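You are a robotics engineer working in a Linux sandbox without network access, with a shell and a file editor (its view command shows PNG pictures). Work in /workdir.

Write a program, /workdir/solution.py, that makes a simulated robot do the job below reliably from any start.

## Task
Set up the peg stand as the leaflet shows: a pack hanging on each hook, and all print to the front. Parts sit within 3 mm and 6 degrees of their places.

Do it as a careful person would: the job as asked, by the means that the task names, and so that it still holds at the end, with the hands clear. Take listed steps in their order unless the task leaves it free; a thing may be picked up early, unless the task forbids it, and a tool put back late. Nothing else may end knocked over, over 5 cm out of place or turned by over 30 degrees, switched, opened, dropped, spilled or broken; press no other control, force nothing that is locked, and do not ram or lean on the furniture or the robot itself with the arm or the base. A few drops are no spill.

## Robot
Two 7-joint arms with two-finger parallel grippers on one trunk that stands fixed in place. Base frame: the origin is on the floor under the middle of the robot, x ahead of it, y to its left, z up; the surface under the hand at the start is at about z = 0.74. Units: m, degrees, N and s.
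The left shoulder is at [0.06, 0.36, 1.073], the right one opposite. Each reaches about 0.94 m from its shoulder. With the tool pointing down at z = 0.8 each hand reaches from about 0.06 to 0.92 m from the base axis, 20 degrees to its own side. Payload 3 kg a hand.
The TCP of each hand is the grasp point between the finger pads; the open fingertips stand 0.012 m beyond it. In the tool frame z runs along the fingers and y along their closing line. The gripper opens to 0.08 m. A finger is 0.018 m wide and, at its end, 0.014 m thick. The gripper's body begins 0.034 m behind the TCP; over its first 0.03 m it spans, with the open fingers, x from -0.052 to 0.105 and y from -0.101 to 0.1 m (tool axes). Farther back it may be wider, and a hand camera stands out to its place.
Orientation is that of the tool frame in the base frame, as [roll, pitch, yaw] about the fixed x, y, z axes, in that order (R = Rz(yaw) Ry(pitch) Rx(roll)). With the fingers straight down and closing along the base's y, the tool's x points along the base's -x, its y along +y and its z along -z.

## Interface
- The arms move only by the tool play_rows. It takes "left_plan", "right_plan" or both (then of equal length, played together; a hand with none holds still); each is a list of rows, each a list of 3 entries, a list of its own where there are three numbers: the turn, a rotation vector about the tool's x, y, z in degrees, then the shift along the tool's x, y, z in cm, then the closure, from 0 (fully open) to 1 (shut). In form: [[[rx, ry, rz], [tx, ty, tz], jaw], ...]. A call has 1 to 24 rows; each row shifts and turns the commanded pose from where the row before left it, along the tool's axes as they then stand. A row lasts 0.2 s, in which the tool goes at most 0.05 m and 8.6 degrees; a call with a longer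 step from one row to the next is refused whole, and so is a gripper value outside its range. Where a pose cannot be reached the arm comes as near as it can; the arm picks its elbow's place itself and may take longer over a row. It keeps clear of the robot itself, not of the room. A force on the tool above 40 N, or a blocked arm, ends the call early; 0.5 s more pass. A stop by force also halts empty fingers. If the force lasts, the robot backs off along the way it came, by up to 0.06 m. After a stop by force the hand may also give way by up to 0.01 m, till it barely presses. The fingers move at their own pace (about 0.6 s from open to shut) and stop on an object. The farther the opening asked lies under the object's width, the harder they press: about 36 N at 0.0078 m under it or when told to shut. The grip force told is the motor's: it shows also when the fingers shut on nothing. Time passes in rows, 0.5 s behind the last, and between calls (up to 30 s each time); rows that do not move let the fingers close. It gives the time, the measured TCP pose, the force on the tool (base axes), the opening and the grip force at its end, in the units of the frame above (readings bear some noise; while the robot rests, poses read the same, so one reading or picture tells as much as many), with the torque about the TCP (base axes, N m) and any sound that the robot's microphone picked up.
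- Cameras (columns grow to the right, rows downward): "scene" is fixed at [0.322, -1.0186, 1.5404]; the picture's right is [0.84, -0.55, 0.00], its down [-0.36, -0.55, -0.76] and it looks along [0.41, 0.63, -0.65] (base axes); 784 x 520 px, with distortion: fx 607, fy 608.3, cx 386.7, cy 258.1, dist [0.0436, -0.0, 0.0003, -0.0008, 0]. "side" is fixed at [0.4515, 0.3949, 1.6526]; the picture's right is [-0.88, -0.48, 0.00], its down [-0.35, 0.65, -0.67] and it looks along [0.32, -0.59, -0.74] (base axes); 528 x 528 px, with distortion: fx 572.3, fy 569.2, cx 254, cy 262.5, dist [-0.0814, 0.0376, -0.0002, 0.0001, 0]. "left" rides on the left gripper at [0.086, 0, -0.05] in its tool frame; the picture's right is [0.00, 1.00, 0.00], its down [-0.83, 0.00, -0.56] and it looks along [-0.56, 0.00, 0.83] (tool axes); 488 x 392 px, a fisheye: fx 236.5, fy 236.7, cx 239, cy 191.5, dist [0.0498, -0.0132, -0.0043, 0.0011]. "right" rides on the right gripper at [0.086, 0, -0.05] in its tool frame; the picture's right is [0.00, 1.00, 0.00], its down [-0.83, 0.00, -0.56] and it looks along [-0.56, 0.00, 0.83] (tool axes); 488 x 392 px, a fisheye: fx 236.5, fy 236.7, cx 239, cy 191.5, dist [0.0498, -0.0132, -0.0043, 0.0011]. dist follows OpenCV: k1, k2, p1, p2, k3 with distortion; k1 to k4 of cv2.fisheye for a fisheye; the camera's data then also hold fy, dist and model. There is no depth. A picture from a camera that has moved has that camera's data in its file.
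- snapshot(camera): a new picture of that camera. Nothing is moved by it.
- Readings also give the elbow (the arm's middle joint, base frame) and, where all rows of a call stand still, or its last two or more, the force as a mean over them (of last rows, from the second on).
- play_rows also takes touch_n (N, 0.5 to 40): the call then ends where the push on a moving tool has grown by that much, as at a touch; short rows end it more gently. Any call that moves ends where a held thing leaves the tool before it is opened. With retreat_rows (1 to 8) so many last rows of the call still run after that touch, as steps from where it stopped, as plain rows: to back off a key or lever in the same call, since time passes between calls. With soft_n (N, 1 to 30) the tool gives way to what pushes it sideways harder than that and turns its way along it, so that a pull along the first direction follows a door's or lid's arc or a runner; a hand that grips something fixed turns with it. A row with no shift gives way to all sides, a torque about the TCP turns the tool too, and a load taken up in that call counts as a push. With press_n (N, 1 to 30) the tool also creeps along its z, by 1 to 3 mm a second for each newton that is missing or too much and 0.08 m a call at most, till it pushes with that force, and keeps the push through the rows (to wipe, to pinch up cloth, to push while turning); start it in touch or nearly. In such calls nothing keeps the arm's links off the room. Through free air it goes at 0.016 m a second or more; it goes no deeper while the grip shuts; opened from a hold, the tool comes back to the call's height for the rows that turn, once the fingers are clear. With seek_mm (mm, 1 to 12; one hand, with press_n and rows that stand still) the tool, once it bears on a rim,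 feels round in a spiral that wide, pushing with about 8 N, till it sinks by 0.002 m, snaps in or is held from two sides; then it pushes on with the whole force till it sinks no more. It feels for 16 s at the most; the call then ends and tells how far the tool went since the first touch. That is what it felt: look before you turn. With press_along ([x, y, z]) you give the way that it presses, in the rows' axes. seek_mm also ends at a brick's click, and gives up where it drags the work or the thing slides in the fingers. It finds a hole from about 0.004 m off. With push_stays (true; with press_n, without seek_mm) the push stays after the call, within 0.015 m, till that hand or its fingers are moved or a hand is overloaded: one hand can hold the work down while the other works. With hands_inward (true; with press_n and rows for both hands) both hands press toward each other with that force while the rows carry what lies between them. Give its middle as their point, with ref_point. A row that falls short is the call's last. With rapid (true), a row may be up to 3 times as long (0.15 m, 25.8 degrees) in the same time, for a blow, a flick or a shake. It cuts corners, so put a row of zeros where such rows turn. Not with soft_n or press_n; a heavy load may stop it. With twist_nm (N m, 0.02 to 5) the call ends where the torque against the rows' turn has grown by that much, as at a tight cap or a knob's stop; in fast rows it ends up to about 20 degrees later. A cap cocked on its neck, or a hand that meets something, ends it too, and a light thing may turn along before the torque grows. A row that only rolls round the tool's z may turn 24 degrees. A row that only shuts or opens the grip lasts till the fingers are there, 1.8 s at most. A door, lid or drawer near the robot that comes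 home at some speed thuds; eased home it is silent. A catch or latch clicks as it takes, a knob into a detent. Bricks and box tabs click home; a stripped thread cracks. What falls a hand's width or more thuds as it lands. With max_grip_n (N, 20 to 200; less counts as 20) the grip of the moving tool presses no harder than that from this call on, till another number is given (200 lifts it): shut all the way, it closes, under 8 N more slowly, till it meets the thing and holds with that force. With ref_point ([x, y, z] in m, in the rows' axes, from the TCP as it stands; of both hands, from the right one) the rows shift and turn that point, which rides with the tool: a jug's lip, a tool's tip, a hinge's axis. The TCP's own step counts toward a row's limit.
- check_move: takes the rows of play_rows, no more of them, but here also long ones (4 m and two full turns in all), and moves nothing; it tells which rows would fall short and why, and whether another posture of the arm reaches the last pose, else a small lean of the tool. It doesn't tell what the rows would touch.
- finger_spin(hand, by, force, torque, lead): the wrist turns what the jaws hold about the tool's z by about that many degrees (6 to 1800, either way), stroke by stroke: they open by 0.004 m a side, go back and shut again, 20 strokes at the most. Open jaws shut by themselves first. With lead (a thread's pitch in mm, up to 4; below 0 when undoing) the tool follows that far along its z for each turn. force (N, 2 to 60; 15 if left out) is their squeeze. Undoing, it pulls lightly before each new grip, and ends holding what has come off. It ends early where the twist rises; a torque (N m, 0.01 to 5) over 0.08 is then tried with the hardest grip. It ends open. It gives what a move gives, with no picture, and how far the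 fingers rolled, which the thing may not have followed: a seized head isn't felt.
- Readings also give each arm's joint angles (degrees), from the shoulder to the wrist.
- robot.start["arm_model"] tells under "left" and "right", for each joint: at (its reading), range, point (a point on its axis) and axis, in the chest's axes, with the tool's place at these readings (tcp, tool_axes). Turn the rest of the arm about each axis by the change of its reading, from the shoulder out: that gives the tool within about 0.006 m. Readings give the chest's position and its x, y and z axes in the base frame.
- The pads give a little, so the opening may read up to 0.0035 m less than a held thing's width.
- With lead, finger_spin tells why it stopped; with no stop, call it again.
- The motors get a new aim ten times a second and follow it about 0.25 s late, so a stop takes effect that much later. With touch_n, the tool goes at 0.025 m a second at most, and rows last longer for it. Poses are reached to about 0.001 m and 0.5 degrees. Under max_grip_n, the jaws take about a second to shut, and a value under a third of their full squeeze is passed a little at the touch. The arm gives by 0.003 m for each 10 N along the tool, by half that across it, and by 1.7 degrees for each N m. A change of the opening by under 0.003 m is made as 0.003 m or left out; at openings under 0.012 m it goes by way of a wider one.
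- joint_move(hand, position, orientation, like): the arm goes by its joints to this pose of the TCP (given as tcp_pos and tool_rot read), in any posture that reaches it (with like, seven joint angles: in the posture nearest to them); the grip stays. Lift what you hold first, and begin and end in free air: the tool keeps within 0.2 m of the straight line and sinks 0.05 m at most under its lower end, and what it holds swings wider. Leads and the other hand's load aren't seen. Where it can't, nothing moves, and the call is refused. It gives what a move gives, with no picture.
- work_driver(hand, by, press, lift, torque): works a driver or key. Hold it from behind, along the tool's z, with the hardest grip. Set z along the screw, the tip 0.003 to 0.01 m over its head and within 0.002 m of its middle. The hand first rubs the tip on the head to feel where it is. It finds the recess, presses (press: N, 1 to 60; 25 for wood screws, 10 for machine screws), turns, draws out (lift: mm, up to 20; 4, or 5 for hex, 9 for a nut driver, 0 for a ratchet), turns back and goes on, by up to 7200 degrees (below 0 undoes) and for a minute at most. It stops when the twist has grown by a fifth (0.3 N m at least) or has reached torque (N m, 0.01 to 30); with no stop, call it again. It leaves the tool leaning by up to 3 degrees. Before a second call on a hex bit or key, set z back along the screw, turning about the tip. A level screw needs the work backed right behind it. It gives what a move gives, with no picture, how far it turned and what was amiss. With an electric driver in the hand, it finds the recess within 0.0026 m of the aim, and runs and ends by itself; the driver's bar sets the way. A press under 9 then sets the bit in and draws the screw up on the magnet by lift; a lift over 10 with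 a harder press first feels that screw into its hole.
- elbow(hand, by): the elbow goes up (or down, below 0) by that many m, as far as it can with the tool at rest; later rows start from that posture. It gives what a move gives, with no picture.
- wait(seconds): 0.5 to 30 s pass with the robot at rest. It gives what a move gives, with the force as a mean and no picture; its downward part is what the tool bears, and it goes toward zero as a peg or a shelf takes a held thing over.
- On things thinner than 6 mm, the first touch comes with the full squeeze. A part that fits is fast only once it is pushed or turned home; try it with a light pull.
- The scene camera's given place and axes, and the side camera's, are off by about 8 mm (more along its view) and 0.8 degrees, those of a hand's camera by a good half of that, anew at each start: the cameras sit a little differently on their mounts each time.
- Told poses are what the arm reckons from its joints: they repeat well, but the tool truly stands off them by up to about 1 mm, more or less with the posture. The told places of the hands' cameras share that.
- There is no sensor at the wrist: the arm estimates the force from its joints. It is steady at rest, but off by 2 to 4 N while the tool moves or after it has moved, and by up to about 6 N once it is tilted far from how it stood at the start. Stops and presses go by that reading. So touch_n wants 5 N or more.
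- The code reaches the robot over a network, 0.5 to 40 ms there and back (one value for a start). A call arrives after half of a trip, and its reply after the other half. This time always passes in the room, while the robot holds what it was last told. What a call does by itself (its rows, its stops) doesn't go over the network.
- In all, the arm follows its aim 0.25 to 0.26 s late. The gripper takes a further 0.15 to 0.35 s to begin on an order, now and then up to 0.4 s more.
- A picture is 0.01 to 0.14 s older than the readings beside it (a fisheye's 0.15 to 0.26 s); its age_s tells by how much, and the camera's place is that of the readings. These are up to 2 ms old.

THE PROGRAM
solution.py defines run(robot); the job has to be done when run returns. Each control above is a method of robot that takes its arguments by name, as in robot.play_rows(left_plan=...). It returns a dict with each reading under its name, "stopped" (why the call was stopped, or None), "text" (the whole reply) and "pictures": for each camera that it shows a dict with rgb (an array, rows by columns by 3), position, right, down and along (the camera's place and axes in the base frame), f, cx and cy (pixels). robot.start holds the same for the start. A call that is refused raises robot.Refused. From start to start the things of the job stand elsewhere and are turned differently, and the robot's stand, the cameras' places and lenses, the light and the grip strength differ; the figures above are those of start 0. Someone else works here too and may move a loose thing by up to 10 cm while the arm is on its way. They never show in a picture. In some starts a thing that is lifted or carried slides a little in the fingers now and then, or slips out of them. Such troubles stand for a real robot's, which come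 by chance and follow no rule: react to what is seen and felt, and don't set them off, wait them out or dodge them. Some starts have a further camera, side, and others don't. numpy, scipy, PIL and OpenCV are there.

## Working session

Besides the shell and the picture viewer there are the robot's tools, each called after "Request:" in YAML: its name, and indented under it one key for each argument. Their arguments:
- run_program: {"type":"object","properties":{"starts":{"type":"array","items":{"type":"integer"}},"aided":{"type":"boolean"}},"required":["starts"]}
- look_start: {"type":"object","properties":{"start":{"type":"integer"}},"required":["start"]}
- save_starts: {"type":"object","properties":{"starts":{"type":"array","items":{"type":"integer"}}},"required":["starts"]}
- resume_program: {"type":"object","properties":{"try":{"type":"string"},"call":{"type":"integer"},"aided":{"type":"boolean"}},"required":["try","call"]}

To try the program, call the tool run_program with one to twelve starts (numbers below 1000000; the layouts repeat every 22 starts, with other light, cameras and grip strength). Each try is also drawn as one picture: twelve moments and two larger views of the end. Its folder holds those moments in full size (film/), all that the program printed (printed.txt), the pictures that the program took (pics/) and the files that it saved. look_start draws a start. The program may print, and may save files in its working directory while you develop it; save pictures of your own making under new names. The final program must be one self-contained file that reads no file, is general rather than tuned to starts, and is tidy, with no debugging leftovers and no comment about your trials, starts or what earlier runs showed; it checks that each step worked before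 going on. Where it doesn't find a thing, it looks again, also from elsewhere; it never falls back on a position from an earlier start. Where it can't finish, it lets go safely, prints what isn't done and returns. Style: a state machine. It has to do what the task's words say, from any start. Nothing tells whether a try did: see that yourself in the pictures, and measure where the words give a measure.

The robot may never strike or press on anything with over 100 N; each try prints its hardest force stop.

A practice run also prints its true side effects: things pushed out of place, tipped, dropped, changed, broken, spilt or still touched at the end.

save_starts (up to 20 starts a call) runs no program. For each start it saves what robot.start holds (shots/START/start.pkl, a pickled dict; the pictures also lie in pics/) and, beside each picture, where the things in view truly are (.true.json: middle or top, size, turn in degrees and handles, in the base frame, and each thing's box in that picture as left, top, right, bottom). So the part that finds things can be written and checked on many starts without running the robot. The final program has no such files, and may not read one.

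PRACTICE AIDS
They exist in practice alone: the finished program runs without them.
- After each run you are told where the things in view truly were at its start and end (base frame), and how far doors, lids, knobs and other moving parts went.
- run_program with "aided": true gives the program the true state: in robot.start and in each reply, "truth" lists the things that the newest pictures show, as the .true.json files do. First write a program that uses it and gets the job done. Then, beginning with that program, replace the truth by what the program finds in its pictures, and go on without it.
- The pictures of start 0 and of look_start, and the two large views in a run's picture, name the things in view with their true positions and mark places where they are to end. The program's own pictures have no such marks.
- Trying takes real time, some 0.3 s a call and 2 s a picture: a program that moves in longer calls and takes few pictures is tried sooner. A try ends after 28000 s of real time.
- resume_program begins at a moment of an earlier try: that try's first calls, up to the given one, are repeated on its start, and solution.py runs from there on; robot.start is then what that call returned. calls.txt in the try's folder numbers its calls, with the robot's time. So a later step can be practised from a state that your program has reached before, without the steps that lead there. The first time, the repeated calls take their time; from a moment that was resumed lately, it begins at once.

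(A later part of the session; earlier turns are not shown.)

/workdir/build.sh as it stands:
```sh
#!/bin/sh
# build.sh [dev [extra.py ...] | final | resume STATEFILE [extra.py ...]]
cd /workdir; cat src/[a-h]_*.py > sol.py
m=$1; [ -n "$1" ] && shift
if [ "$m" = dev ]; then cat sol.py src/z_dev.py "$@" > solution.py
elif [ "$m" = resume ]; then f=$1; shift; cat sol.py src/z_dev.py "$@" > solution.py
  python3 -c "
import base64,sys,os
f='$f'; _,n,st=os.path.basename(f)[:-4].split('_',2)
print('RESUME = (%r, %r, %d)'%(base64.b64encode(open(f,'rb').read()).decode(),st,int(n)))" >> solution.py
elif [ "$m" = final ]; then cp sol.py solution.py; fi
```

```bash
cd /workdir && cat src/f_planner.py
```

```text
# ---------------------------------------------------------------- grasps

class Grasp(namedtuple("Grasp", "pose width opening cost rough", defaults=[False])):
    """The hand in the thing's axes, the thing's width there, and the jaws' opening before and after."""

    @property
    def least_width(self):
        """Jaws that shut further than this have lost the thing."""
        return 0.5 * MM if self.rough else max(0.3 * self.width, self.width - 12 * MM)


def grasps_of(shape, closing, width, opening, spots, cost=0.0):
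    """Grasps that close along an axis, from (TCP in mm, turn of the hand from above about that axis)."""
    first = Z if closing is not Z else -X
    pad = np.array(list(itertools.product(np.linspace(-8, 8, 9), (-1, 1), np.linspace(-9, 11.5, 11))))
    found = []
    for (place, angle), roll in itertools.product(spots, (1, -1)):
        way = -turn(closing * angle * DEG) @ first
        hand = pose(np.column_stack([np.cross(roll * closing, way), roll * closing, way]), np.array(place) * MM)
        touching = shape.blocks.contain(transform(hand, pad * [1, width / 2 - 0.3, 1] * MM)).mean()
        if touching > 0.04 and hand_boxes((width + 3) * MM).at(hand).clearance(shape.solid)[0] > 0.3 * MM:
            found.append(Grasp(hand, width * MM, opening * MM, cost + 1.2 * ramp(touching, 0.35, 0.04)))
    return found


def leaning(x, y, z, degrees, back, axis):
    """A spot for grasps_of whose TCP lies so many mm short of the point x, y, z."""
    return np.array([x, y, z]) + back * turn(axis * degrees * DEG) @ Z, degrees


def cornered(height, degrees, axis):
    """A spot for grasps_of that puts the fingers' lowest corner at this height on the z axis."""
    corner = turn(axis * degrees * DEG) @ (FINGERTIP * Z - FINGER_HALF * np.sign(degrees) * np.cross(axis, Z))
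    return height * Z + corner, degrees


def hook_grasps():
    tilts = (0, 10, -10, 20, -20, 30, -30, 40, -40, 50, -50, 60, -60)
    all_round = np.arange(-180, 180, 22.5)
    by_tab = [cornered(7, tilt, X) for tilt in tilts]
    by_half_tab = [(place + np.sign(tilt) * aside * -Y, tilt) for place, tilt in by_tab if abs(tilt) > 25 for aside in (4, 8)]
    return (grasps_of(HOOK, Y, 20, 34, [cornered(8.8, tilt, Y) for tilt in tilts])
            + grasps_of(HOOK, X, 6.6, 22, by_tab + by_half_tab)
            + grasps_of(HOOK, Y, 20, 32, [leaning(0, 0, z, tilt, back, Y) for z, back in ((-10, 7), (-10, 12), (10, 9))
                                          for tilt in all_round if abs(tilt) > 30], 0.3)
            + grasps_of(HOOK, X, 14.6, 26, [leaning(0, 0, -6, tilt, back, X) for back in (7, 14)
                                            for tilt in all_round if 30 < abs(tilt) < 160], 0.3)
            + grasps_of(HOOK, Z, 49.5, 61, [leaning(-2.5, 0, -5, tilt, back, Z) for back in (7, 13)
                                            for tilt in all_round if abs(tilt) < 140], 0.8))


def pack_grasps(shape):
    broad = [leaning(x * np.sign(tilt), 0, z, tilt, 7, Y) for tilt in (0, 7, -7, 15, -15, -22, 30, -30, -38, 45, -45, 60, -60, 75, -75)
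             for x, z in ((3, 75), (0, 73), (3, 60), (3, 42))]
    broad += [leaning(x * np.sign(tilt), 0, z, tilt, 7, Y) for tilt in (90, -90, 112, -112, 135, -135, 155, -155)
              for x, z in ((3, 65), (3, 42), (8, 42), (3, 16))]
    narrow = [leaning(0, -y * np.sign(tilt), z, tilt, 7, X) for tilt in (0, 22, -22, 45, -45, 65, -65, 90, -90, 115, -115, 140, -140)
              for y, z in ((0, 70), (10, 62), (10, 42), (10, 18)) if z > 20 or abs(tilt) > 80]
    return grasps_of(shape, Y, 45.2, 61, broad) + grasps_of(shape, X, 19.4, 36, narrow, 0.1)


def header_grasps():
    top = [((0, y, HEADER_HEIGHT - 6 + max(abs(tilt) - 22, 0) / 5), tilt)
           for y in (0, 25, -25, 50, -50, -70, 126, -126) for tilt in (0, 12, -12, 22, -22, 32, -32, 42, -42, 50)]
    ends = [((0, side * 130, 35), -side * tilt) for side in (1, -1) for tilt in (60, 90, 120)]
    bottom = [((0, y, 6), 180 + tilt) for y in (100, -100) for tilt in (0, 30, -30)]
    flat, shallow = ([((side * height, y, 35), 90 + 90 * side) for side in (1, -1) for y in (75, -75, 105, -105)]
                     for height in (10.6, 11.5))
    pinches = grasps_of(HEADER, X, 4, 30, top) + grasps_of(HEADER, X, 4, 30, ends + bottom, 0.5)
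    faces_middle = [grasp.pose[1, 0] * grasp.pose[1, 3] > -0.05 for grasp in pinches]
    return ([grasp._replace(cost=grasp.cost + 8 * abs(grasp.pose[1, 3]) + (not seen)) for grasp, seen in zip(pinches, faces_middle)]
            + grasps_of(HEADER, Z, HEADER_HEIGHT, 80, flat) + grasps_of(HEADER, Z, HEADER_HEIGHT, 80, shallow, 1))


def rough_grasps(thing):
    """Pinches of whatever part is in reach. They fix nothing of the thing's pose, and only serve to shift it."""
    points = transform(thing.pose, np.concatenate([thing.shape.points[::3], thing.shape.edge_points[::3]]))
    spots = [points[0]]
    for _ in range(24):
        spots.append(points[length(points[:, None] - spots).min(1).argmax()])
    turns = np.array([tool((0, 0, 0), yaw, tilt) for yaw in range(0, 360, 15) for tilt in (-55, -45, -30, -15, 0, 15, 26, 34, 44, 55)])
    hands = np.concatenate([moved(turns, spot - 4 * MM * turns[:, :3, 2]) for spot in spots])
    tips = hands[:, 2, 3] + (FINGERTIP * hands[:, 2, 2] - FINGER_HALF * abs(hands[:, 2, 0])) * MM
    hands[:, 2, 3] += np.maximum(max(thing.solid.lowest(), TABLE_Z) + 2 * MM - tips, 0)
    found = []
    for hand in hands:
        x, y, z = transform(inverse(hand), points).T / MM
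        pinched = (abs(x) < FINGER_HALF) & (abs(z - 1) < FINGERTIP - 1)
        if pinched.any():
            low, high = y[pinched].min(), y[pinched].max()
            margin = np.minimum(FINGER_HALF - abs(x), FINGERTIP - z)
            hold = min(margin[pinched & (y < low + 1.5)].max(), margin[pinched & (y > high - 1.5)].max())
            hand = hand @ shift(0, (low + high) / 2, 0)
            opening = min(15 * math.ceil((high - low + 16) / 15), 80)
            cost = 3 * ramp(hold, 7, 2) + 20 * length(hand[:3, 3] - thing.middle)
            if hold > 2 and high - low < 72:
                found.append(Grasp(inverse(thing.pose) @ hand, (high - low) * MM, opening * MM, cost, rough=True))
    return found


def presses(header):
    """Shut hands that have their lowest fingertip corner on the face of the lying header."""
    turns = np.array([tool((0, 0, 0), yaw, tilt) for yaw in range(0, 360, 30) for tilt in (-45, -30, -15, 0, 15)])
    corners = (FINGERTIP * turns[:, :3, 2] - FINGER_HALF * np.sign(turns[:, 2, :1].round(3)) * turns[:, :3, 0]) * MM
    face = 2 * np.sign(header.pose[2, 0])
    return [Grasp(inverse(header.pose) @ hand, 0, 0, abs(y) / 50 + abs(z - 35) / 30)
            for y in (0, 45, -45, 90, -90) for z in (35, 15, 55)
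            for hand in moved(turns, (header.pose @ shift(face, y, z))[:3, 3] - corners)]


def leant(hands, lean):
    """Hand poses turned about their own TCP."""
    return pose(lean @ hands[..., :3, :3], hands[..., :3, 3])


# ---------------------------------------------------------------- planning

# way: the thing's poses from where it rests to where it is free; lean: how far the hand is askew to it
Site = namedtuple("Site", "kind way cost lean", defaults=[np.eye(3)])
Step = namedtuple("Step", "site arm grasp")

STAND_OFF = 0.06
LIFT = 42
SAFE_HEIGHT = TABLE_Z + 0.14
REGRASP_COST = 3.0
HOPELESS = 10
STEEPEST = 77


def crowding(gap, wanted, least):
    return np.where(gap > least, ramp(gap, wanted, 0) ** 2 + 5 * ramp(gap, least + 4 * MM, least) ** 2, np.inf)


def lifted(frame, *heights):
    return [frame] + [moved(frame, Z * height * MM) for height in heights]


def threading(hanging, depth=PACK_AHEAD):
    """A pack's poses from hanging that far in front of the bar, along the prong and over its tip."""
    rise = HANG_HEIGHT - HOLE_MIDDLE
    return [hanging] + [hanging @ shift(depth - ahead, 0, rise + up)
                        for ahead, up in ((depth, 0), (max(depth, 54), 0), (PRONG_REACH, 2.9), (PRONG_REACH + 14, 2.9))]


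class Planner:
    """Chooses grasps, places to change them, paths and places to look from."""

    def __init__(self, scene, arms):
        self.scene, self.arms = scene, arms
        self.grasps = {HOOK: hook_grasps(), HEADER: header_grasps()}
        self.grasps.update(dict.fromkeys(PACKS.values(), pack_grasps(PACKS["red"])))
        self.shunned = []
        self.random = np.random.default_rng(0)

    # ---- sites

    def way_out(self, thing):
        """The thing's poses till it is free: off its prong, out from under the bar, or just up."""
        frame, slot = self.scene.frame.pose, self.scene.hanging_slot(thing)
        if slot is not None:
            depth = -(inverse(frame) @ thing.pose)[0, 3] / MM
            return [thing.pose] + threading(self.scene.pack_place(slot) @ shift(PACK_AHEAD - depth, 0, 0), depth)[1:]
        if not UNDER_BAR.at(frame).contain(thing.middle[None])[0]:
            return lifted(thing.pose, LIFT)
        ahead = transform(inverse(frame) @ thing.pose, thing.shape.corners)[:, 0].max() + (PRONG_REACH + 15) * MM
        way = lifted(thing.pose, 5)
        return way + lifted(moved(way[1], -ahead * frame[:3, 0]), LIFT / 2)

    def goals(self, thing, slot):
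        scene = self.scene
        if thing in scene.hooks:
            return [Site("bar", lifted(scene.hook_place(slot), LIFT + 6), 0.0)]
        if thing in scene.packs and not scene.hook_in(slot):
            return self.set_downs(thing, thing.shape.rests[:1])
        if thing in scene.packs:
            return [Site("prong", threading(scene.pack_place(slot)), 0.0)]
        return [Site("posts", lifted(scene.header_place() @ about(Y, -pitch), 22, 38), 0.4 * pitch) for pitch in (0, 1, 2)]

    def origins(self, thing):
        """Where the thing is now. A hand that is short of reach or room may take it a little askew."""
        way = self.way_out(thing)
        if thing is self.scene.header:
            leans = [(thing.pose[:3, 1], angle) for angle in (3, 6, 9, 11, 13, 15) if thing.pose[2, 2] > 0.9]
        else:
            leans = [(axis, 9) for axis in (X, Y) if thing.middle[2] < TABLE_Z + 0.06 and thing in self.scene.packs]
        return [Site("origin", way, 0.0)] + [Site("origin", way, 0.25 * angle, turn(side * axis * angle * DEG))
                                             for axis, angle in leans for side in (1, -1)]

    def free_spots(self, thing, count):
        """Roomy spots on the table, near the thing and the robot, and not near each other."""
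        spots = self.scene.table.layers(np.zeros(1))[0, ::5, ::5].reshape(-1, 3)
        spots = spots[self.scene.table.margin(spots) > 0.085]
        solids = Boxes.join(other.solid for other in self.scene.known(thing))
        room = length(np.maximum(abs(solids.local(spots + 0.04 * Z)) - solids.halves[:, None], 0)).min(0)
        stretch = np.min([length(spots - arm.kinematics.shoulder) for arm in self.arms], axis=0)
        cost = (3 * ramp(room, 0.13, 0.03) + 2 * ramp(stretch, 0.66, 0.85) + 1.5 * length(spots - thing.middle)
                + ramp(self.scene.table.margin(spots), 0.14, 0.085) / 2)
        chosen = []
        for k in np.argsort(cost):
            if len(chosen) < count and all(length(spots[k] - spot) > 0.1 for spot, _ in chosen):
                chosen.append((spots[k], cost[k]))
        return chosen

    def set_downs(self, thing, rests, count=3):
        scene, sites = self.scene, []
        for spot, cost in self.free_spots(thing, count):
            sites += [Site("table", lifted(place, LIFT), cost / 2)
                      for place in resting_poses(thing.shape, [spot], rests=rests, step=30)]
        if thing in scene.hooks and scene.rack.pose is not None:
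            sites += [Site("rack", lifted(place, LIFT), 0.5) for place in scene.rack_places((-1, 0, 1))]
        solids = Boxes.join(other.solid for other in scene.known(thing) if other is not scene.rack)
        return [site for site in sites if thing.shape.solid.at(site.way[0]).clearance(solids)[0] > 0.015]

    def lay_downs(self, arm):
        """Free places on the table for the held thing, tilted as it is now, where it can well be taken again."""
        thing = arm.held
        height = thing.middle[2] - self.moving_parts(arm).at(arm.pose).lowest() + 2 * MM
        turns = about(Z, np.arange(0, 360, 45)) @ moved(thing.pose, -thing.middle)
        sites = [Site("table", lifted(place, LIFT), cost) for spot, cost in self.free_spots(thing, 5)
                 for place in moved(turns, spot + height * Z)]
        costs = self.costs_as_held(arm, sites) + self.retaking(thing, sites) + self.random.random(len(sites))
        costs += [2 * (angle_between(site.way[0], thing.pose) < 30) for site in sites]
        return [sites[k] for k in np.argsort(costs)[:5] if np.isfinite(costs[k])]

    def hand_overs(self, thing, upright):
        """Poses in the air over the table's near edge, between the arms."""
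        near = self.scene.table.layers(np.zeros(1))[0, 0, 0, 0]
        turns = about(Z, [0]) if upright else np.array([
            about(Z, yaw) @ about(Y, pitch) @ about(X, roll)
            for yaw in (0, 90, 180, 270) for pitch, roll in [(p, 0) for p in range(0, 360, 45)] + [(0, r) for r in (45, 90, -45, -90)]])
        places = [(near + x, y, TABLE_Z + z) for x, y, z in ((0.12, 0.03, 0.12), (0.12, 0.1, 0.2), (0.1, 0.0, 0.3))]
        poses = np.concatenate([moved(turns, place - transform(turns, thing.shape.middle[None])[:, 0]) for place in places])
        roomy = thing.shape.solid.at(poses).clearance(self.scene.obstacles(thing)) > 0.025
        return [Site("hand-over", [frame], 3 * (frame[2, 3] - TABLE_Z) + 0.5 * (1 - frame[2, 2])) for frame in poses[roomy]]

    # ---- costs

    def costs(self, arm, sites, grasps, obstacles):
        """For each site and grasp what speaks against it; infinite where it can't be done."""
        grips = np.array([grasp.pose for grasp in grasps])
        ways = np.array([[site.way[0], site.way[len(site.way) // 2], site.way[-1]] for site in sites])
        leans = np.array([site.lean for site in sites])
        hands = leant(ways[:, None] @ grips[None, :, None], leans[:, None, None]).reshape(-1, 3, 4, 4)
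        hands = np.concatenate([hands, backed(hands[:, :1], STAND_OFF / 2), backed(hands[:, :1], STAND_OFF)], 1)
        which = np.tile(np.arange(len(grasps)), len(sites))
        tilt = np.arccos(np.clip(-hands[:, 0, 2, 2], -1, 1)) / DEG
        sight = unit(-np.array([0.086, 0, -0.05])) @ hands[:, 0, 2, :3].T
        cost = np.where(arm.kinematics.may_reach(hands).all(1) & (tilt < STEEPEST), 0.3 * (tilt / 45) ** 2 + ramp(tilt, 60, STEEPEST)
                        + 0.6 * (1 + sight), np.inf)
        for opening in {grasp.opening for grasp in grasps}:
            for part, wanted, least, weight in ((finger_boxes(opening), 0.006, 0.5 * MM, 0.4), (HAND_BODY, 0.02, -2 * MM, 1.2)):
                live = np.nonzero(np.isfinite(cost) & (np.array([grasp.opening for grasp in grasps])[which] == opening))[0]
< truncated lines 255-266 >
...s), -1) + np.array([site.cost for site in sites])[:, None]

    def costs_as_held(self, arm, sites):
        """What speaks against putting the held thing at each site, as it now sits in the hand."""
        grasp = arm.grasp._replace(pose=inverse(arm.grip))
        return self.costs(arm, sites, [grasp], self.scene.obstacles(arm.held))[:, 0]

    def retaking(self, thing, sites):
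        """For each site how hard it would be to take the thing from there."""
        costs = np.hstack([self.costs(arm, sites, self.grasps[thing.shape], self.scene.obstacles(thing)) for arm in self.arms])
        return np.minimum(np.sort(costs)[:, :3], HOPELESS).mean(1)

    def shun(self, thing, step):
        """Make the hand poses of a failed step dearer, so that another way is tried."""
        if step.site.kind in ("origin", "hand-over", "drag"):
            self.shunned.append((step.arm, leant(step.site.way[0] @ step.grasp.pose, step.site.lean)))
        if step.site.kind != "origin" and thing.carrier:
            self.shunned.append((thing.carrier, thing.carrier.carrying(step.site.way[0])))

    @staticmethod
    def hands_clash(grasp, grasps):
        """Which grasps of the second hand would come too near a first hand with this grasp."""
        first = Boxes.join(hand_boxes(grasp.opening).at(backed(grasp.pose, back)) for back in (0, 0.03))
        poses = np.array([hand_boxes(other.opening).at(backed(other.pose, back)).poses for other in grasps for back in (0, 0.03)])
        gap = Boxes(poses, hand_boxes(0).halves).clearance(first).reshape(-1, 2).min(1)
        return np.where(gap > 0.005, ramp(gap, 0.03, 0), np.inf)

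    @staticmethod
    def arms_clash(giver, hand, hands):
        """What it costs that the forearms come near each other, for each of these poses of the second hand."""
        forearms = []
        for arm, poses in ((giver, hand[None]), (giver.other, hands)):
            wrists = backed(poses, WRIST_TO_TCP)[:, :3, 3]
            forearms.append(wrists + np.multiply.outer([0, 0.1, 0.2, 0.3], unit(arm.kinematics.shoulder + 0.15 * Z - wrists)))
        return 8 * ramp(length(forearms[0][:, None] - forearms[1]).min((0, 1)), 0.21, 0.14)

    # ---- the order of grasps

    def route(self, thing, goals):
        """The cheapest steps that bring a thing to one of the goals; each names the grasp taken there."""
        carrier = thing.carrier
        grasps = list(self.grasps[thing.shape])
        obstacles = self.scene.obstacles(thing)
        if carrier:
            grasps.append(carrier.grasp._replace(pose=inverse(carrier.grip)))
        own = np.array([grasp.cost for grasp in grasps])
        fit = np.array([0.0 if self.suits_goal(thing, grasp) else np.inf for grasp in grasps])
        finish = {arm: self.costs(arm, goals, grasps, obstacles) + fit for arm in self.arms}
        if carrier:
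            own[-1] = np.inf
            reached = {(carrier, len(grasps) - 1): (0.0, [])}
        else:
            origins = self.origins(thing)
            reached = {(arm, g): (costs.min() + own[g], [Step(origins[costs.argmin()], arm, grasps[g])])
                       for arm in self.arms for g, costs in enumerate(self.costs(arm, origins, grasps, obstacles).T)
                       if np.isfinite(costs.min())}
        stops, best, fresh = [], (np.inf, None), reached
        for depth in range(5):
            for (arm, g), (cost, steps) in fresh.items():
                goal = finish[arm][:, g].argmin()
                if cost + finish[arm][goal, g] < best[0]:
                    best = cost + finish[arm][goal, g], steps + [Step(goals[goal], arm, None)]
            least = min((cost for cost, _ in (reached if depth < 2 else fresh).values()), default=np.inf)
            if best[0] <= least + (1 + (depth == 1)) * REGRASP_COST + 2:
                break
            if depth < 2:
                sites = self.stops(thing, plain=depth == 0)
                if sites:
                    costs = {arm: self.costs(arm, sites, grasps, obstacles) for arm in self.arms}
                    stops += [(site, {arm: costs[arm][s] for arm in self.arms}) for s, site in enumerate(sites)]
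            fresh = {state: way for state, way in self.extend(reached, stops, grasps, own).items()
                     if way[0] < reached.get(state, (np.inf,))[0]}
            reached = reached | fresh
        return best[1]

    def shifting(self, thing):
        """The step, as a route, that takes a thing which no planned grasp suits, to lay it down in the open."""
        site, grasps, options = self.origins(thing)[0], rough_grasps(thing), []
        for arm in self.arms if grasps else ():
            costs = self.costs(arm, [site], grasps, self.scene.obstacles(thing))[0]
            options += [(cost + grasp.cost, Step(site, arm, grasp)) for cost, grasp in zip(costs, grasps) if np.isfinite(cost)]
        for _, step in sorted(options, key=lambda option: option[0]):
            hands = np.array([backed(step.grasp.pose, back) for back in (0, 0.01, 0.025)])
            if hand_boxes(step.grasp.opening).at(hands).clearance(thing.shape.solid).min() > 2.5 * MM:
                return [step]
        return None

    def dragging(self, thing):
        """The step, as a route, that slides the lying header under a fingertip to where it can be taken."""
        scene, upper_face = self.scene, thing.pose[:3, 0] * np.sign(thing.pose[2, 0])
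        if thing is not scene.header or upper_face[2] < 0.8 or thing.middle[2] > TABLE_Z + 0.04:
            return None
        flat = nudged(thing.pose, np.r_[0, 0, TABLE_Z + 2 * MM - thing.middle[2], swing(upper_face, Z)], thing.middle)
        solids, solid = Boxes.join(other.solid for other in scene.known(thing)), thing.shape.solid
        ways, ends = [], []
        for yaw, distance in itertools.product(range(0, 360, 30), (0.04, 0.06, 0.08, 0.1, 0.13)):
            offset = turn(Z * yaw * DEG) @ X * distance
            way = moved(thing.pose, np.linspace(0, 1, 7)[:, None] * offset)
            gaps = solid.at(way).clearance(solids)
            if (gaps.min() > min(gaps[0], 0) - 1.5 * MM and solid.at(moved(flat, offset)).clearance(solids)[0] > 0.012
                    and scene.table.margin(thing.middle + offset) > 0.065):
                ways.append(list(way))
                ends.append(Site("table", lifted(moved(flat, offset), LIFT), 12 * distance))
        if not ends:
            return None
        ease, grasps = self.retaking(thing, ends), presses(thing)
        sites = [Site("drag", ways[k], ease[k]) for k in np.argsort(ease)[:6] if ease[k] < HOPELESS]
        options = [(cost + grasp.cost, Step(site, arm, grasp)) for arm in (self.arms if sites else ())
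                   for site, costs in zip(sites, self.costs(arm, sites, grasps, scene.obstacles(thing)))
                   for cost, grasp in zip(costs, grasps) if np.isfinite(cost)]
        return options and [min(options, key=lambda option: option[0])[1]]

    def suits_goal(self, thing, grasp):
        """The header is only put in from a grip at its middle, which keeps it level."""
        return thing is not self.scene.header or abs(grasp.pose[1, 3]) < 0.08 and abs(grasp.pose[0, 1]) > 0.99

    def stops(self, thing, plain):
        """Where the grasp can be changed: the plain ways, or the further ones."""
        if thing in self.scene.packs:
            return self.set_downs(thing, thing.shape.rests[:1]) if plain else self.set_downs(thing, thing.shape.rests[1:], 1)
        if thing is self.scene.header:
            upright = abs(thing.pose[2, 2]) > 0.9
            return self.hand_overs(thing, upright) if plain or upright else []
        return self.set_downs(thing, thing.shape.rests[2:], 1) if plain else self.hand_overs(thing, False)

    def extend(self, reached, stops, grasps, own):
        """All grasps that can be had by one more change, each with its cheapest steps."""
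        further, clashes, grips = {}, {}, np.array([grasp.pose for grasp in grasps])
        for site, costs in stops:
            arrivals = sorted(((cost + costs[arm][g], arm.side, g, arm, steps) for (arm, g), (cost, steps) in reached.items()
                               if np.isfinite(costs[arm][g])), key=lambda arrival: arrival[:3])
            for cost, _, g, arm, steps in arrivals[:12 if site.kind == "hand-over" else 1]:
                options = {taker: costs[taker] + own + cost + REGRASP_COST for taker in self.arms}
                if site.kind == "hand-over":
                    if g not in clashes:
                        clashes[g] = self.hands_clash(grasps[g], grasps)
                    hands = site.way[0] @ grips
                    options = {arm.other: options[arm.other] + clashes[g] + self.arms_clash(arm, hands[g], hands)}
                for taker, totals in options.items():
                    for h in np.nonzero(np.isfinite(totals))[0]:
                        if totals[h] < further.get((taker, h), (np.inf,))[0]:
                            further[taker, h] = totals[h], steps + [Step(site, taker, grasps[h])]
        return further

    # ---- paths

    def moving_parts(self, arm):
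        parts = [hand_boxes(arm.width)]
        return Boxes.join(parts + ([arm.held.shape.solid.at(arm.grip)] if arm.held else []))

    def surroundings(self, arm):
        return Boxes.join([self.scene.obstacles(arm.held), arm.other.solid])

    @staticmethod
    def corner_sets(start, goal, shoulder, laden):
        """Lists of corners between two places: short ones first, then random ones. A load stays low, in case it falls."""
        lowest, highest = sorted((start[2], goal[2]))
        levels = [highest + rise for rise in (0, 0.03, 0.07, 0.12, 0.18, 0.25)]
        if laden:
            levels += list(np.arange(lowest, highest - 0.015, 0.025))
        sets = [[]]
        for level, style in itertools.product(levels, range(5)):
            a, b = (np.r_[end[:2], level] for end in (start, goal))
            inward = [end + unit((shoulder - end) * [1, 1, 0]) * 0.06 * (style - 2) for end in (a, b)]
            sets.append([[a, b], [a, np.r_[a[0], b[1:]], b], [a, np.r_[b[0], a[1:]], b], inward, inward][style])

        def effort(corners):
            places = np.array([start] + corners + [goal])
            heights = (places[1:, 2] + places[:-1, 2]) / 2 - lowest
            return length(np.diff(places, axis=0)) @ (1 + laden * heights / 0.02)

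        random = np.random.default_rng(0)
        return sorted(sets, key=effort) + [[end + random.normal(size=3) * [0.07, 0.1, 0.07] + [-0.05, 0, 0.1]
                                            for end in (start, goal)] for _ in range(120)]

    def path(self, arm, goal):
        """Hand poses, close together, that lead to the goal clear of everything; None if there are none."""
        kinematics, start = arm.kinematics, arm.pose
        (end_joints,), _ = kinematics.solve(goal[None])
        parts, obstacles = self.moving_parts(arm), self.surroundings(arm)
        ends_turn = turn_vector(np.array([start, goal]) @ inverse(kinematics.forward(np.array([arm.joints, end_joints]))[0]))
        turning = max(angle_between(start, goal) * DEG, abs(end_joints - arm.joints)[6]) * 0.12
        for corners in self.corner_sets(start[:3, 3], goal[:3, 3], kinematics.shoulder, bool(arm.held)):
            places = np.array([start[:3, 3]] + corners + [goal[:3, 3]])
            legs = length(np.diff(places, axis=0)) + 1e-6
            shares = legs * ([0] + [1] * (len(legs) - 2) + [0] if corners else [1])
            shares /= shares.sum()
            counts = np.ceil(np.maximum(legs, shares * turning) / 0.015).astype(int) * ((legs > MM) | (shares > 0))
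            along = np.concatenate([[0]] + [k + np.arange(1, n + 1) / n for k, n in enumerate(counts) if n])
            points = np.column_stack([np.interp(along, range(len(places)), column) for column in places.T])
            share = np.interp(along, range(len(places)), np.r_[0, np.cumsum(shares)])[:, None]
            seeds = arm.joints + share * (end_joints - arm.joints)
            hands = pose(turn(ends_turn[0] + share * (ends_turn[1] - ends_turn[0]))
                         @ kinematics.forward(seeds)[0][:, :3, :3], points)
            gone = np.interp(along, range(len(places)), np.r_[0, np.cumsum(np.maximum(legs, shares * turning))])
            from_ends = np.array([gone, gone[-1] - gone])
            if self.keeps_gap(parts.at(hands).clearance(obstacles), 0.018, from_ends) and self.stays_over_table(arm, hands):
                joints, strain = kinematics.solve(hands, seeds)
                if ((np.isfinite(strain) | (from_ends.min(0) < 0.03)).all()
                        and self.keeps_gap(kinematics.limbs(joints).clearance(self.scene.obstacles(arm.held)), 0, from_ends)):
                    stops = (along % 1 == 0) | (np.arange(len(along)) % 2 == 0)
                    return list(hands[stops][1:])
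        return None

    @staticmethod
    def keeps_gap(gaps, wanted, from_ends):
        """Whether the gaps along a path are as wanted; near an end, the gap that it has there will do."""
        at_ends = gaps[[0, -1], None] - 2 * MM + 0.18 * np.maximum(from_ends - 0.02, 0)
        return (gaps >= np.minimum(wanted, at_ends.min(0))).all()

    def stays_over_table(self, arm, hands):
        if not arm.held:
            return True
        margins = self.scene.table.margin(transform(hands @ arm.grip, arm.held.shape.middle[None])[:, 0])
        return margins.min() >= min(0.08, margins[0] - 0.01, margins[-1] - 0.01)

    # ---- places to look from

    def viewpoints(self, arm, points, distance, preference):
        """Hand poses that see these points, best first; preference costs the directions towards the camera."""
        middle, camera = points.mean(0), arm.camera
        turns = np.array([tool((0, 0, 0), yaw, tilt) for yaw in range(0, 360, 20) for tilt in (-30, -10, 10, 28)])
        cameras = [turns @ camera.mount @ about(X, -down) for down in (0, 14)]
        hands = np.concatenate([moved(turns, middle - aimed[:, :3, 2] * distance * scale - aimed[:, :3, 3])
                                for aimed in cameras for scale in (1, 1.35, 1.8)])
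        eyes = (hands @ camera.mount)[:, :3, 3]
        obstacles = self.surroundings(arm)
        joints, cost = arm.kinematics.solve(hands)
        cost += preference(unit(eyes - middle)) + length(eyes - middle) / distance
        cost += 2 * ramp(arm.kinematics.limbs(joints).clearance(arm.other.solid), 0.03, -0.01)
        cost += 0.8 * length(hands[:, :3, 3] - arm.pose[:3, 3]) + angle_between(hands, arm.pose) / 400
        cost += 3 * (1 - camera.shows(transform(inverse(hands), points), arm.width).mean(1))
        cost[(self.moving_parts(arm).at(hands).clearance(obstacles) < 0.035) | (hands[:, 2, 3] < SAFE_HEIGHT)] = np.inf
        for k in np.nonzero(np.isfinite(cost))[0]:
            cost[k] += 3 * (obstacles.entry(eyes[k], points - eyes[k]) < 0.85).mean()
        return [hands[k] for k in np.argsort(cost)[:6] if np.isfinite(cost[k])]
```

```bash
cd /workdir && ./build.sh && sed -n 250,268p src/f_planner.py && cat src/e_scene.py
```

```text
        cost = np.where(arm.kinematics.may_reach(hands).all(1) & (tilt < STEEPEST), 0.3 * (tilt / 45) ** 2 + ramp(tilt, 60, STEEPEST)
                        + 0.6 * (1 + sight), np.inf)
        for opening in {grasp.opening for grasp in grasps}:
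            for part, wanted, least, weight in ((finger_boxes(opening), 0.006, 0.5 * MM, 0.4), (HAND_BODY, 0.02, -2 * MM, 1.2)):
                live = np.nonzero(np.isfinite(cost) & (np.array([grasp.opening for grasp in grasps])[which] == opening))[0]
                gap = part.at(hands[live].reshape(-1, 4, 4)).clearance(obstacles, wanted)
                cost[live] += weight * crowding(gap.reshape(-1, 5).min(1), wanted, least)
        for k in (0, 2, 4):
            live = np.nonzero(np.isfinite(cost))[0]
            if len(live):
                joints, strain = arm.kinematics.solve(hands[live, k])
                gap = arm.kinematics.limbs(joints).clearance(obstacles)
                cost[live] += (strain + crowding(gap, 0.015, -4 * MM)) * (1 if k == 0 else 0.25)
        for shy_arm, hand in self.shunned:
            if shy_arm is arm:
                cost += 2 * ((length(hands[:, 0, :3, 3] - hand[:3, 3]) < 0.02) & (angle_between(hands[:, 0], hand) < 18))
        return cost.reshape(len(sites), -1) + np.array([site.cost for site in sites])[:, None]

    def costs_as_held(self, arm, sites):


# ---------------------------------------------------------------- the room as it is known

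STILL = spread_of(8, 0.6, 0.3, 6)
FREE = spread_of(4, 4, 5, 5)
SURE = spread_of(2, 0.6, 0.15, 0.7)
ASTRAY = spread_of(45, 0, 0, 10)
CONVINCING, PLAIN = 0.6, 1.2
OVER_FRAME = box((-110, 30), 150, (BASE_TOP, 280))
UNDER_BAR = box((-90, 40), 128, (0, 110))

Fit = namedtuple("Fit", "merit pose edges_met", defaults=[0])


class Scene:
    """All things, where they are, and where they are to go."""

    def __init__(self):
        self.table = None
        self.frame, self.leaflet = Thing("frame", FRAME), Thing("leaflet", LEAFLET)
        self.header, self.holder, self.rack = Thing("header", HEADER), Thing("holder", HOLDER), Thing("rack", RACK)
        self.hooks = [Thing("hook", HOOK) for _ in range(3)]
        self.packs = [Thing(f"{colour} pack", PACKS[colour]) for colour in ("red", "blue", "yellow")]
        self.things = [self.frame, self.leaflet, self.holder, self.rack, self.header] + self.packs + self.hooks
        self.parts = self.hooks + self.packs + [self.header]

    def known(self, *but):
        return [thing for thing in self.things if thing.pose is not None and thing not in but]

    def obstacles(self, *but):
        """The table, whatever may stand beside it, and the known things."""
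        corners = self.table.layers(np.zeros(1))[0][[0, -1], [0, -1]] / MM
        (near, right, top), (far, left, _) = corners
        room = [box((near, far), (right, left), (0, top)), box((0, far), (left + 120, left + 500), (0, 2000))]
        return Boxes.join(room + [thing.solid for thing in self.known(*but)])

    def hook_place(self, slot):
        """Slots count from the left."""
        return self.frame.pose @ shift(0, (1 - slot) * HOOK_PITCH, BAR_TOP)

    def pack_place(self, slot):
        """A pack hangs square to its prong, which sags a little."""
        hook = self.hook_in(slot)
        side = (inverse(self.frame.pose) @ hook.pose)[1, 3] / MM if hook else (1 - slot) * HOOK_PITCH
        middle = shift(-PACK_AHEAD, side, BAR_TOP - PRONG_DROP - 0.6 - HANG_HEIGHT + PACK_HEIGHT / 2)
        return self.frame.pose @ middle @ about(Y, -PRONG_SAG) @ shift(0, 0, -PACK_HEIGHT / 2)

    def header_place(self):
        return self.frame.pose @ shift(0, 0, SLOT_FLOOR)

    def rack_places(self, pitches):
        seats = [self.rack.pose @ shift(0, k * RACK_PITCH, RACK_TOP) for k in pitches]
        return [seat @ about(Z, yaw) for seat in seats for yaw in (0, 180)]

    def hook_in(self, slot):
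        return next((hook for hook in self.hooks if is_near(hook, self.hook_place(slot), 3, 6) and not hook.carrier), None)

    def is_over_frame(self, thing):
        return thing in self.parts and OVER_FRAME.at(self.frame.pose).contain(thing.middle[None])[0]

    def hanging_slot(self, thing):
        """The slot on whose prong a pack is threaded, if any."""
        if thing in self.packs:
            for slot in range(3):
                x, y, z = (inverse(self.hook_place(slot)) @ thing.pose @ shift(0, 0, HOLE_MIDDLE))[:3, 3] / MM
                if -PRONG_REACH - 2 < x < 0 and abs(y) < 10 and abs(z + PRONG_DROP) < 12:
                    return slot
        return None

    def measure(self, priors, views, reach=4, calibrate=False):
        """Fit things to pictures. The frame may have been moved, and what it bears goes along with it."""
        frame, before = self.frame, self.frame.pose
        borne = [thing for thing in self.known(*priors) if self.is_over_frame(thing) and not thing.carrier]
        if frame in priors:
            frame.pose = self.settled(frame)
        met = fit_edges(priors, views, self.known(), reach, calibrate)
        if met.get(frame, 1) < 0.4:
            self.follow(frame, views, ASTRAY)
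        for thing in borne:
            thing.pose = frame.pose @ inverse(before) @ thing.pose
        return met

    def settled(self, thing):
        """The thing's pose put right on what it rests on; None if it is far from any rest."""
        rests = [moved(rest, Z * TABLE_Z) for rest in thing.shape.rests]
        if thing in self.parts:
            if self.is_over_frame(thing):
                rests = [moved(rest, Z * BASE_TOP * MM) for rest in rests]
            if thing not in self.packs:
                rests.append(pose(place=Z * (TABLE_Z + (HOLDER_FLOOR if thing is self.header else RACK_TOP) * MM)))
        rests = np.array(rests)
        tilts = swing(rests[:, 2, :3] @ thing.pose[:3, :3].T, Z)
        level = nudged(thing.pose, np.hstack([0 * tilts, tilts]), thing.middle)
        drops = rests[:, 2, 3] - level[:, 2, 3]
        misfit = np.hypot(length(tilts) / (15 * DEG), drops / (9 * MM)) + 9 * (rests[:, 2, :3] @ thing.pose[2, :3] < 0)
        best = misfit.argmin()
        return moved(level[best], Z * drops[best]) if misfit[best] < 1 or thing not in self.parts else None

    def _polish(self, thing, evidence, start, reach, may_flip=True):
        """The edge fit from a start, with its merit; one that rests properly is preferred to a free one."""
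        thing.pose = start
        if thing.carrier:
            trials = [(thing.carrier.clamped(start), thing.carrier.slack(), 0.3)]
        else:
            trials = [(self.settled(thing), STILL, 0.15)] + [(start, FREE, 0)] * (thing in self.parts)
        results = []
        for thing.pose, freedom, bonus in trials:
            if thing.pose is not None:
                met = fit_edges({thing: freedom}, evidence.views, self.known(), reach)[thing]
                found = evidence.facing(thing.pose) if may_flip else thing.pose
                results.append(Fit(met + evidence.support(found) + bonus, found, met))
        return max(results, key=lambda fit: fit.merit)

    def follow(self, thing, views, spread, searches=1):
        """Measure a thing that is about where it was; tell whether it is really there."""
        evidence, before = Evidence(thing.shape, views, self.known(thing), self.table), thing.pose
        options = 4 if thing in self.parts else 8, not (thing.carrier or self.is_over_frame(thing))
        best = self._polish(thing, evidence, before, *options)
        if thing is self.header:
            spread = block_diag(np.eye(3) - np.outer(before[:3, 1], before[:3, 1]), np.eye(3)) @ spread
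        if best.edges_met < 0.8:
            fits = [self._polish(thing, evidence, start, *options)
                    for start in evidence.climb(np.array([before] * searches), spread, tries=60)]
            better = [fit for fit in fits if fit.merit > 1.12 * best.merit + 0.02
                      and (not thing.carrier or thing.carrier.may_hold(fit.pose))]
            best = max(better, key=lambda fit: fit.merit, default=best)
        offset = evidence.header_offset(best.pose) if thing is self.header else 0
        if abs(offset) > 3:
            best = self._polish(thing, evidence, best.pose @ shift(0, offset, 0), *options)
        is_there = best.merit > CONVINCING or best.edges_met > 0.7
        thing.pose = best.pose if is_there else before
        return is_there

    def track(self, thing, views, base=None):
        """Measure how a thing sits in the hand, and tell whether it is there. A slide has to show plainly to count."""
        evidence, arm, before = Evidence(thing.shape, views, self.known(thing), self.table), thing.carrier, thing.pose
        firm = arm.slack(down=0, pivot=1)

        def firm_fit(reach):
            met = fit_edges({thing: firm}, views, self.known(), reach)[thing]
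            return Fit(met + evidence.support(thing.pose), thing.pose, met)

        unslid, thing.pose = firm_fit(4), before
        is_there = self.follow(thing, views, arm.slack())
        if not is_there or firm_fit(2).edges_met < 0.5:
            is_there = self.follow(thing, views, arm.slack(down=7, aside=7, pivot=12), searches=10)
        if not is_there:
            return False
        if not is_near(thing, before, 4, 4):
            self.follow(thing, views, 2 * arm.slack())
        has_risen = thing.pose[2, 3] > unslid.pose[2, 3] + MM
        if firm_fit(2).merit < unslid.merit + 0.06 + 0.09 * has_risen:
            thing.pose = unslid.pose
        if base:
            self.measure({thing: firm, base: SURE}, views, 2)
        return True

    def drop_missing(self, views):
        """Forget the places of loose things that are no longer there; tell whether there were any."""
        missing = [thing for thing in self.known(self.frame, self.holder, self.rack) if not thing.carrier
                   and self.is_missing(thing, views) and not self.follow(thing, views, STILL)]
        for thing in missing:
            thing.lose()
        return bool(missing)

    def update(self, views):
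        """Search the pictures for all things that are not known, or no longer where they were."""
        self.drop_missing(views)
        for thing in self.things:
            if thing is self.holder and thing.pose is None:
                self.find_full_holder(views)
            if thing.pose is None:
                self.find(thing, views)

    def find_full_holder(self, views):
        """The header and its holder hide much of each other, so they are first looked for as one."""
        both = Thing("full holder", FULL_HOLDER)
        if self.header.pose is None and self.find(both, views):
            self.holder.pose, self.header.pose = both.pose, both.pose @ shift(0, 0, HOLDER_FLOOR)

    def is_in_sight(self, thing, views):
        """Whether some picture shows a good part of the thing."""
        seen, whole = (np.array([Evidence(thing.shape, [view], others).weigh(thing.pose[None])[1][0] for view in views])
                       for others in (self.known(thing), []))
        return (seen > np.maximum(0.3 * whole, 300)).any()

    def is_missing(self, thing, views):
        """Whether the thing's place is well in sight and plainly doesn't show it."""
        (score,), (seen,) = Evidence(thing.shape, views, self.known(thing)).weigh(thing.pose[None])
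        return seen > 250 and score < -0.5 * seen

    def likely_poses(self, thing):
        """Seats in which the thing may be, apart from standing or lying somewhere."""
        seats = [] if thing.last_pose is None else [thing.last_pose]
        if thing in self.hooks and self.rack.pose is not None:
            seats += self.rack_places(np.linspace(-1.3, 1.3, 27))
        if thing is self.header and self.holder.pose is not None:
            seats.append(self.holder.pose @ shift(0, 0, HOLDER_FLOOR))
        if self.frame.pose is not None:
            if thing in self.hooks:
                seats += [self.frame.pose @ shift(0, y, BAR_TOP + z) for y in np.arange(-119, 120, 8.5) for z in (0, 8, 17)]
            if thing in self.packs:
                seats += [self.pack_place(slot) @ shift(x, 0, 0) for slot in range(3) for x in (-15, 0, 15)]
            if thing is self.header:
                seats.append(self.header_place())
        return np.array(seats).reshape(-1, 4, 4)

    def find(self, thing, views):
        """Search the pictures for a thing in any pose; tell whether it was found."""
        shape, others = thing.shape, self.known(thing)
        evidence = Evidence(shape, views, others, self.table, doubt=0.05)
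        tumbles = len(shape.rests) > 1
        bands = [([0.008, 0.025, 0.045], 4), ([0.07, 0.11, 0.16], 1)] if tumbles else [([0.005, shape.middle[2]], 3)]
        places = np.concatenate([evidence.peaks(self.table.layers(np.array(heights)), count) for heights, count in bands])
        floors = (TABLE_Z, TABLE_Z + BASE_TOP * MM) if tumbles else (TABLE_Z,)
        guesses = [resting_poses(shape, places, floors), self.likely_poses(thing)]
        reach = shape.radius / MM / 5
        best = self._refine(thing, evidence, np.concatenate(guesses),
                            spread_of(reach, 2, 4, 8) if tumbles else spread_of(reach, 0, 0, 8))
        if tumbles and best.merit < 1.2 and len(places):
            turns = pose(Rotation.random(1200, random_state=1).as_matrix())
            anyhow = np.concatenate([moved(turns, place - transform(turns, shape.middle[None])[:, 0]) for place in places])
            best = max(best, self._refine(thing, evidence, anyhow, spread_of(reach, reach, 10, 10)), key=lambda fit: fit.merit)
        thing.pose = best.pose if best.merit > CONVINCING else None
        thing.is_dim = thing.pose is not None and thing in self.parts and best.merit < PLAIN
        return thing.pose is not None or self.is_still_seated(thing, views)

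    def is_still_seated(self, thing, views):
        """A hook on the bar hardly stands out from the leaflet, but its edges tell whether it is where it was."""
        if thing in self.hooks and thing.last_pose is not None:
            vacant = [self.hook_place(slot) for slot in range(3) if not self.hook_in(slot)]
            thing.pose = thing.last_pose
            if any(is_near(thing, place, 3, 6) for place in vacant) and self.follow(thing, views, STILL):
                return True
            thing.pose = None
        return False

    def _refine(self, thing, evidence, guesses, spread):
        """The best fit that comes of some guesses and neither floats nor lies inside something else."""
        others, results = self.obstacles(thing), [Fit(0, None)]

        def gaps(poses):
            return abs(thing.shape.solid.at(poses).clearance(others))

        if thing in self.parts and len(guesses):
            guesses = guesses[gaps(guesses) < 12 * MM]
        if len(guesses):
            count = 32 if thing in self.hooks else 10
            climbed = evidence.climb(evidence.best(guesses, count), spread, stride=2)
            scores = evidence.weigh(climbed)[0]
            for candidate, score in zip(climbed[:count * 2 // 5], scores):
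                if score > max(0.5 * scores.max(), 70):
                    fit = self._polish(thing, evidence, candidate, 3 if thing in self.parts else 8)
                    if thing not in self.parts or gaps(fit.pose)[0] < 4.5 * MM:
                        results.append(Fit(fit.merit * (score / scores.max() * min(score / 900, 1)) ** 0.3, fit.pose))
        return max(results, key=lambda fit: fit.merit)


def is_near(thing, place, millimetres, degrees):
    return (thing.pose is not None and angle_between(thing.pose, place) < degrees
            and length(thing.middle - transform(place, thing.shape.middle[None])[0]) < millimetres * MM)
```

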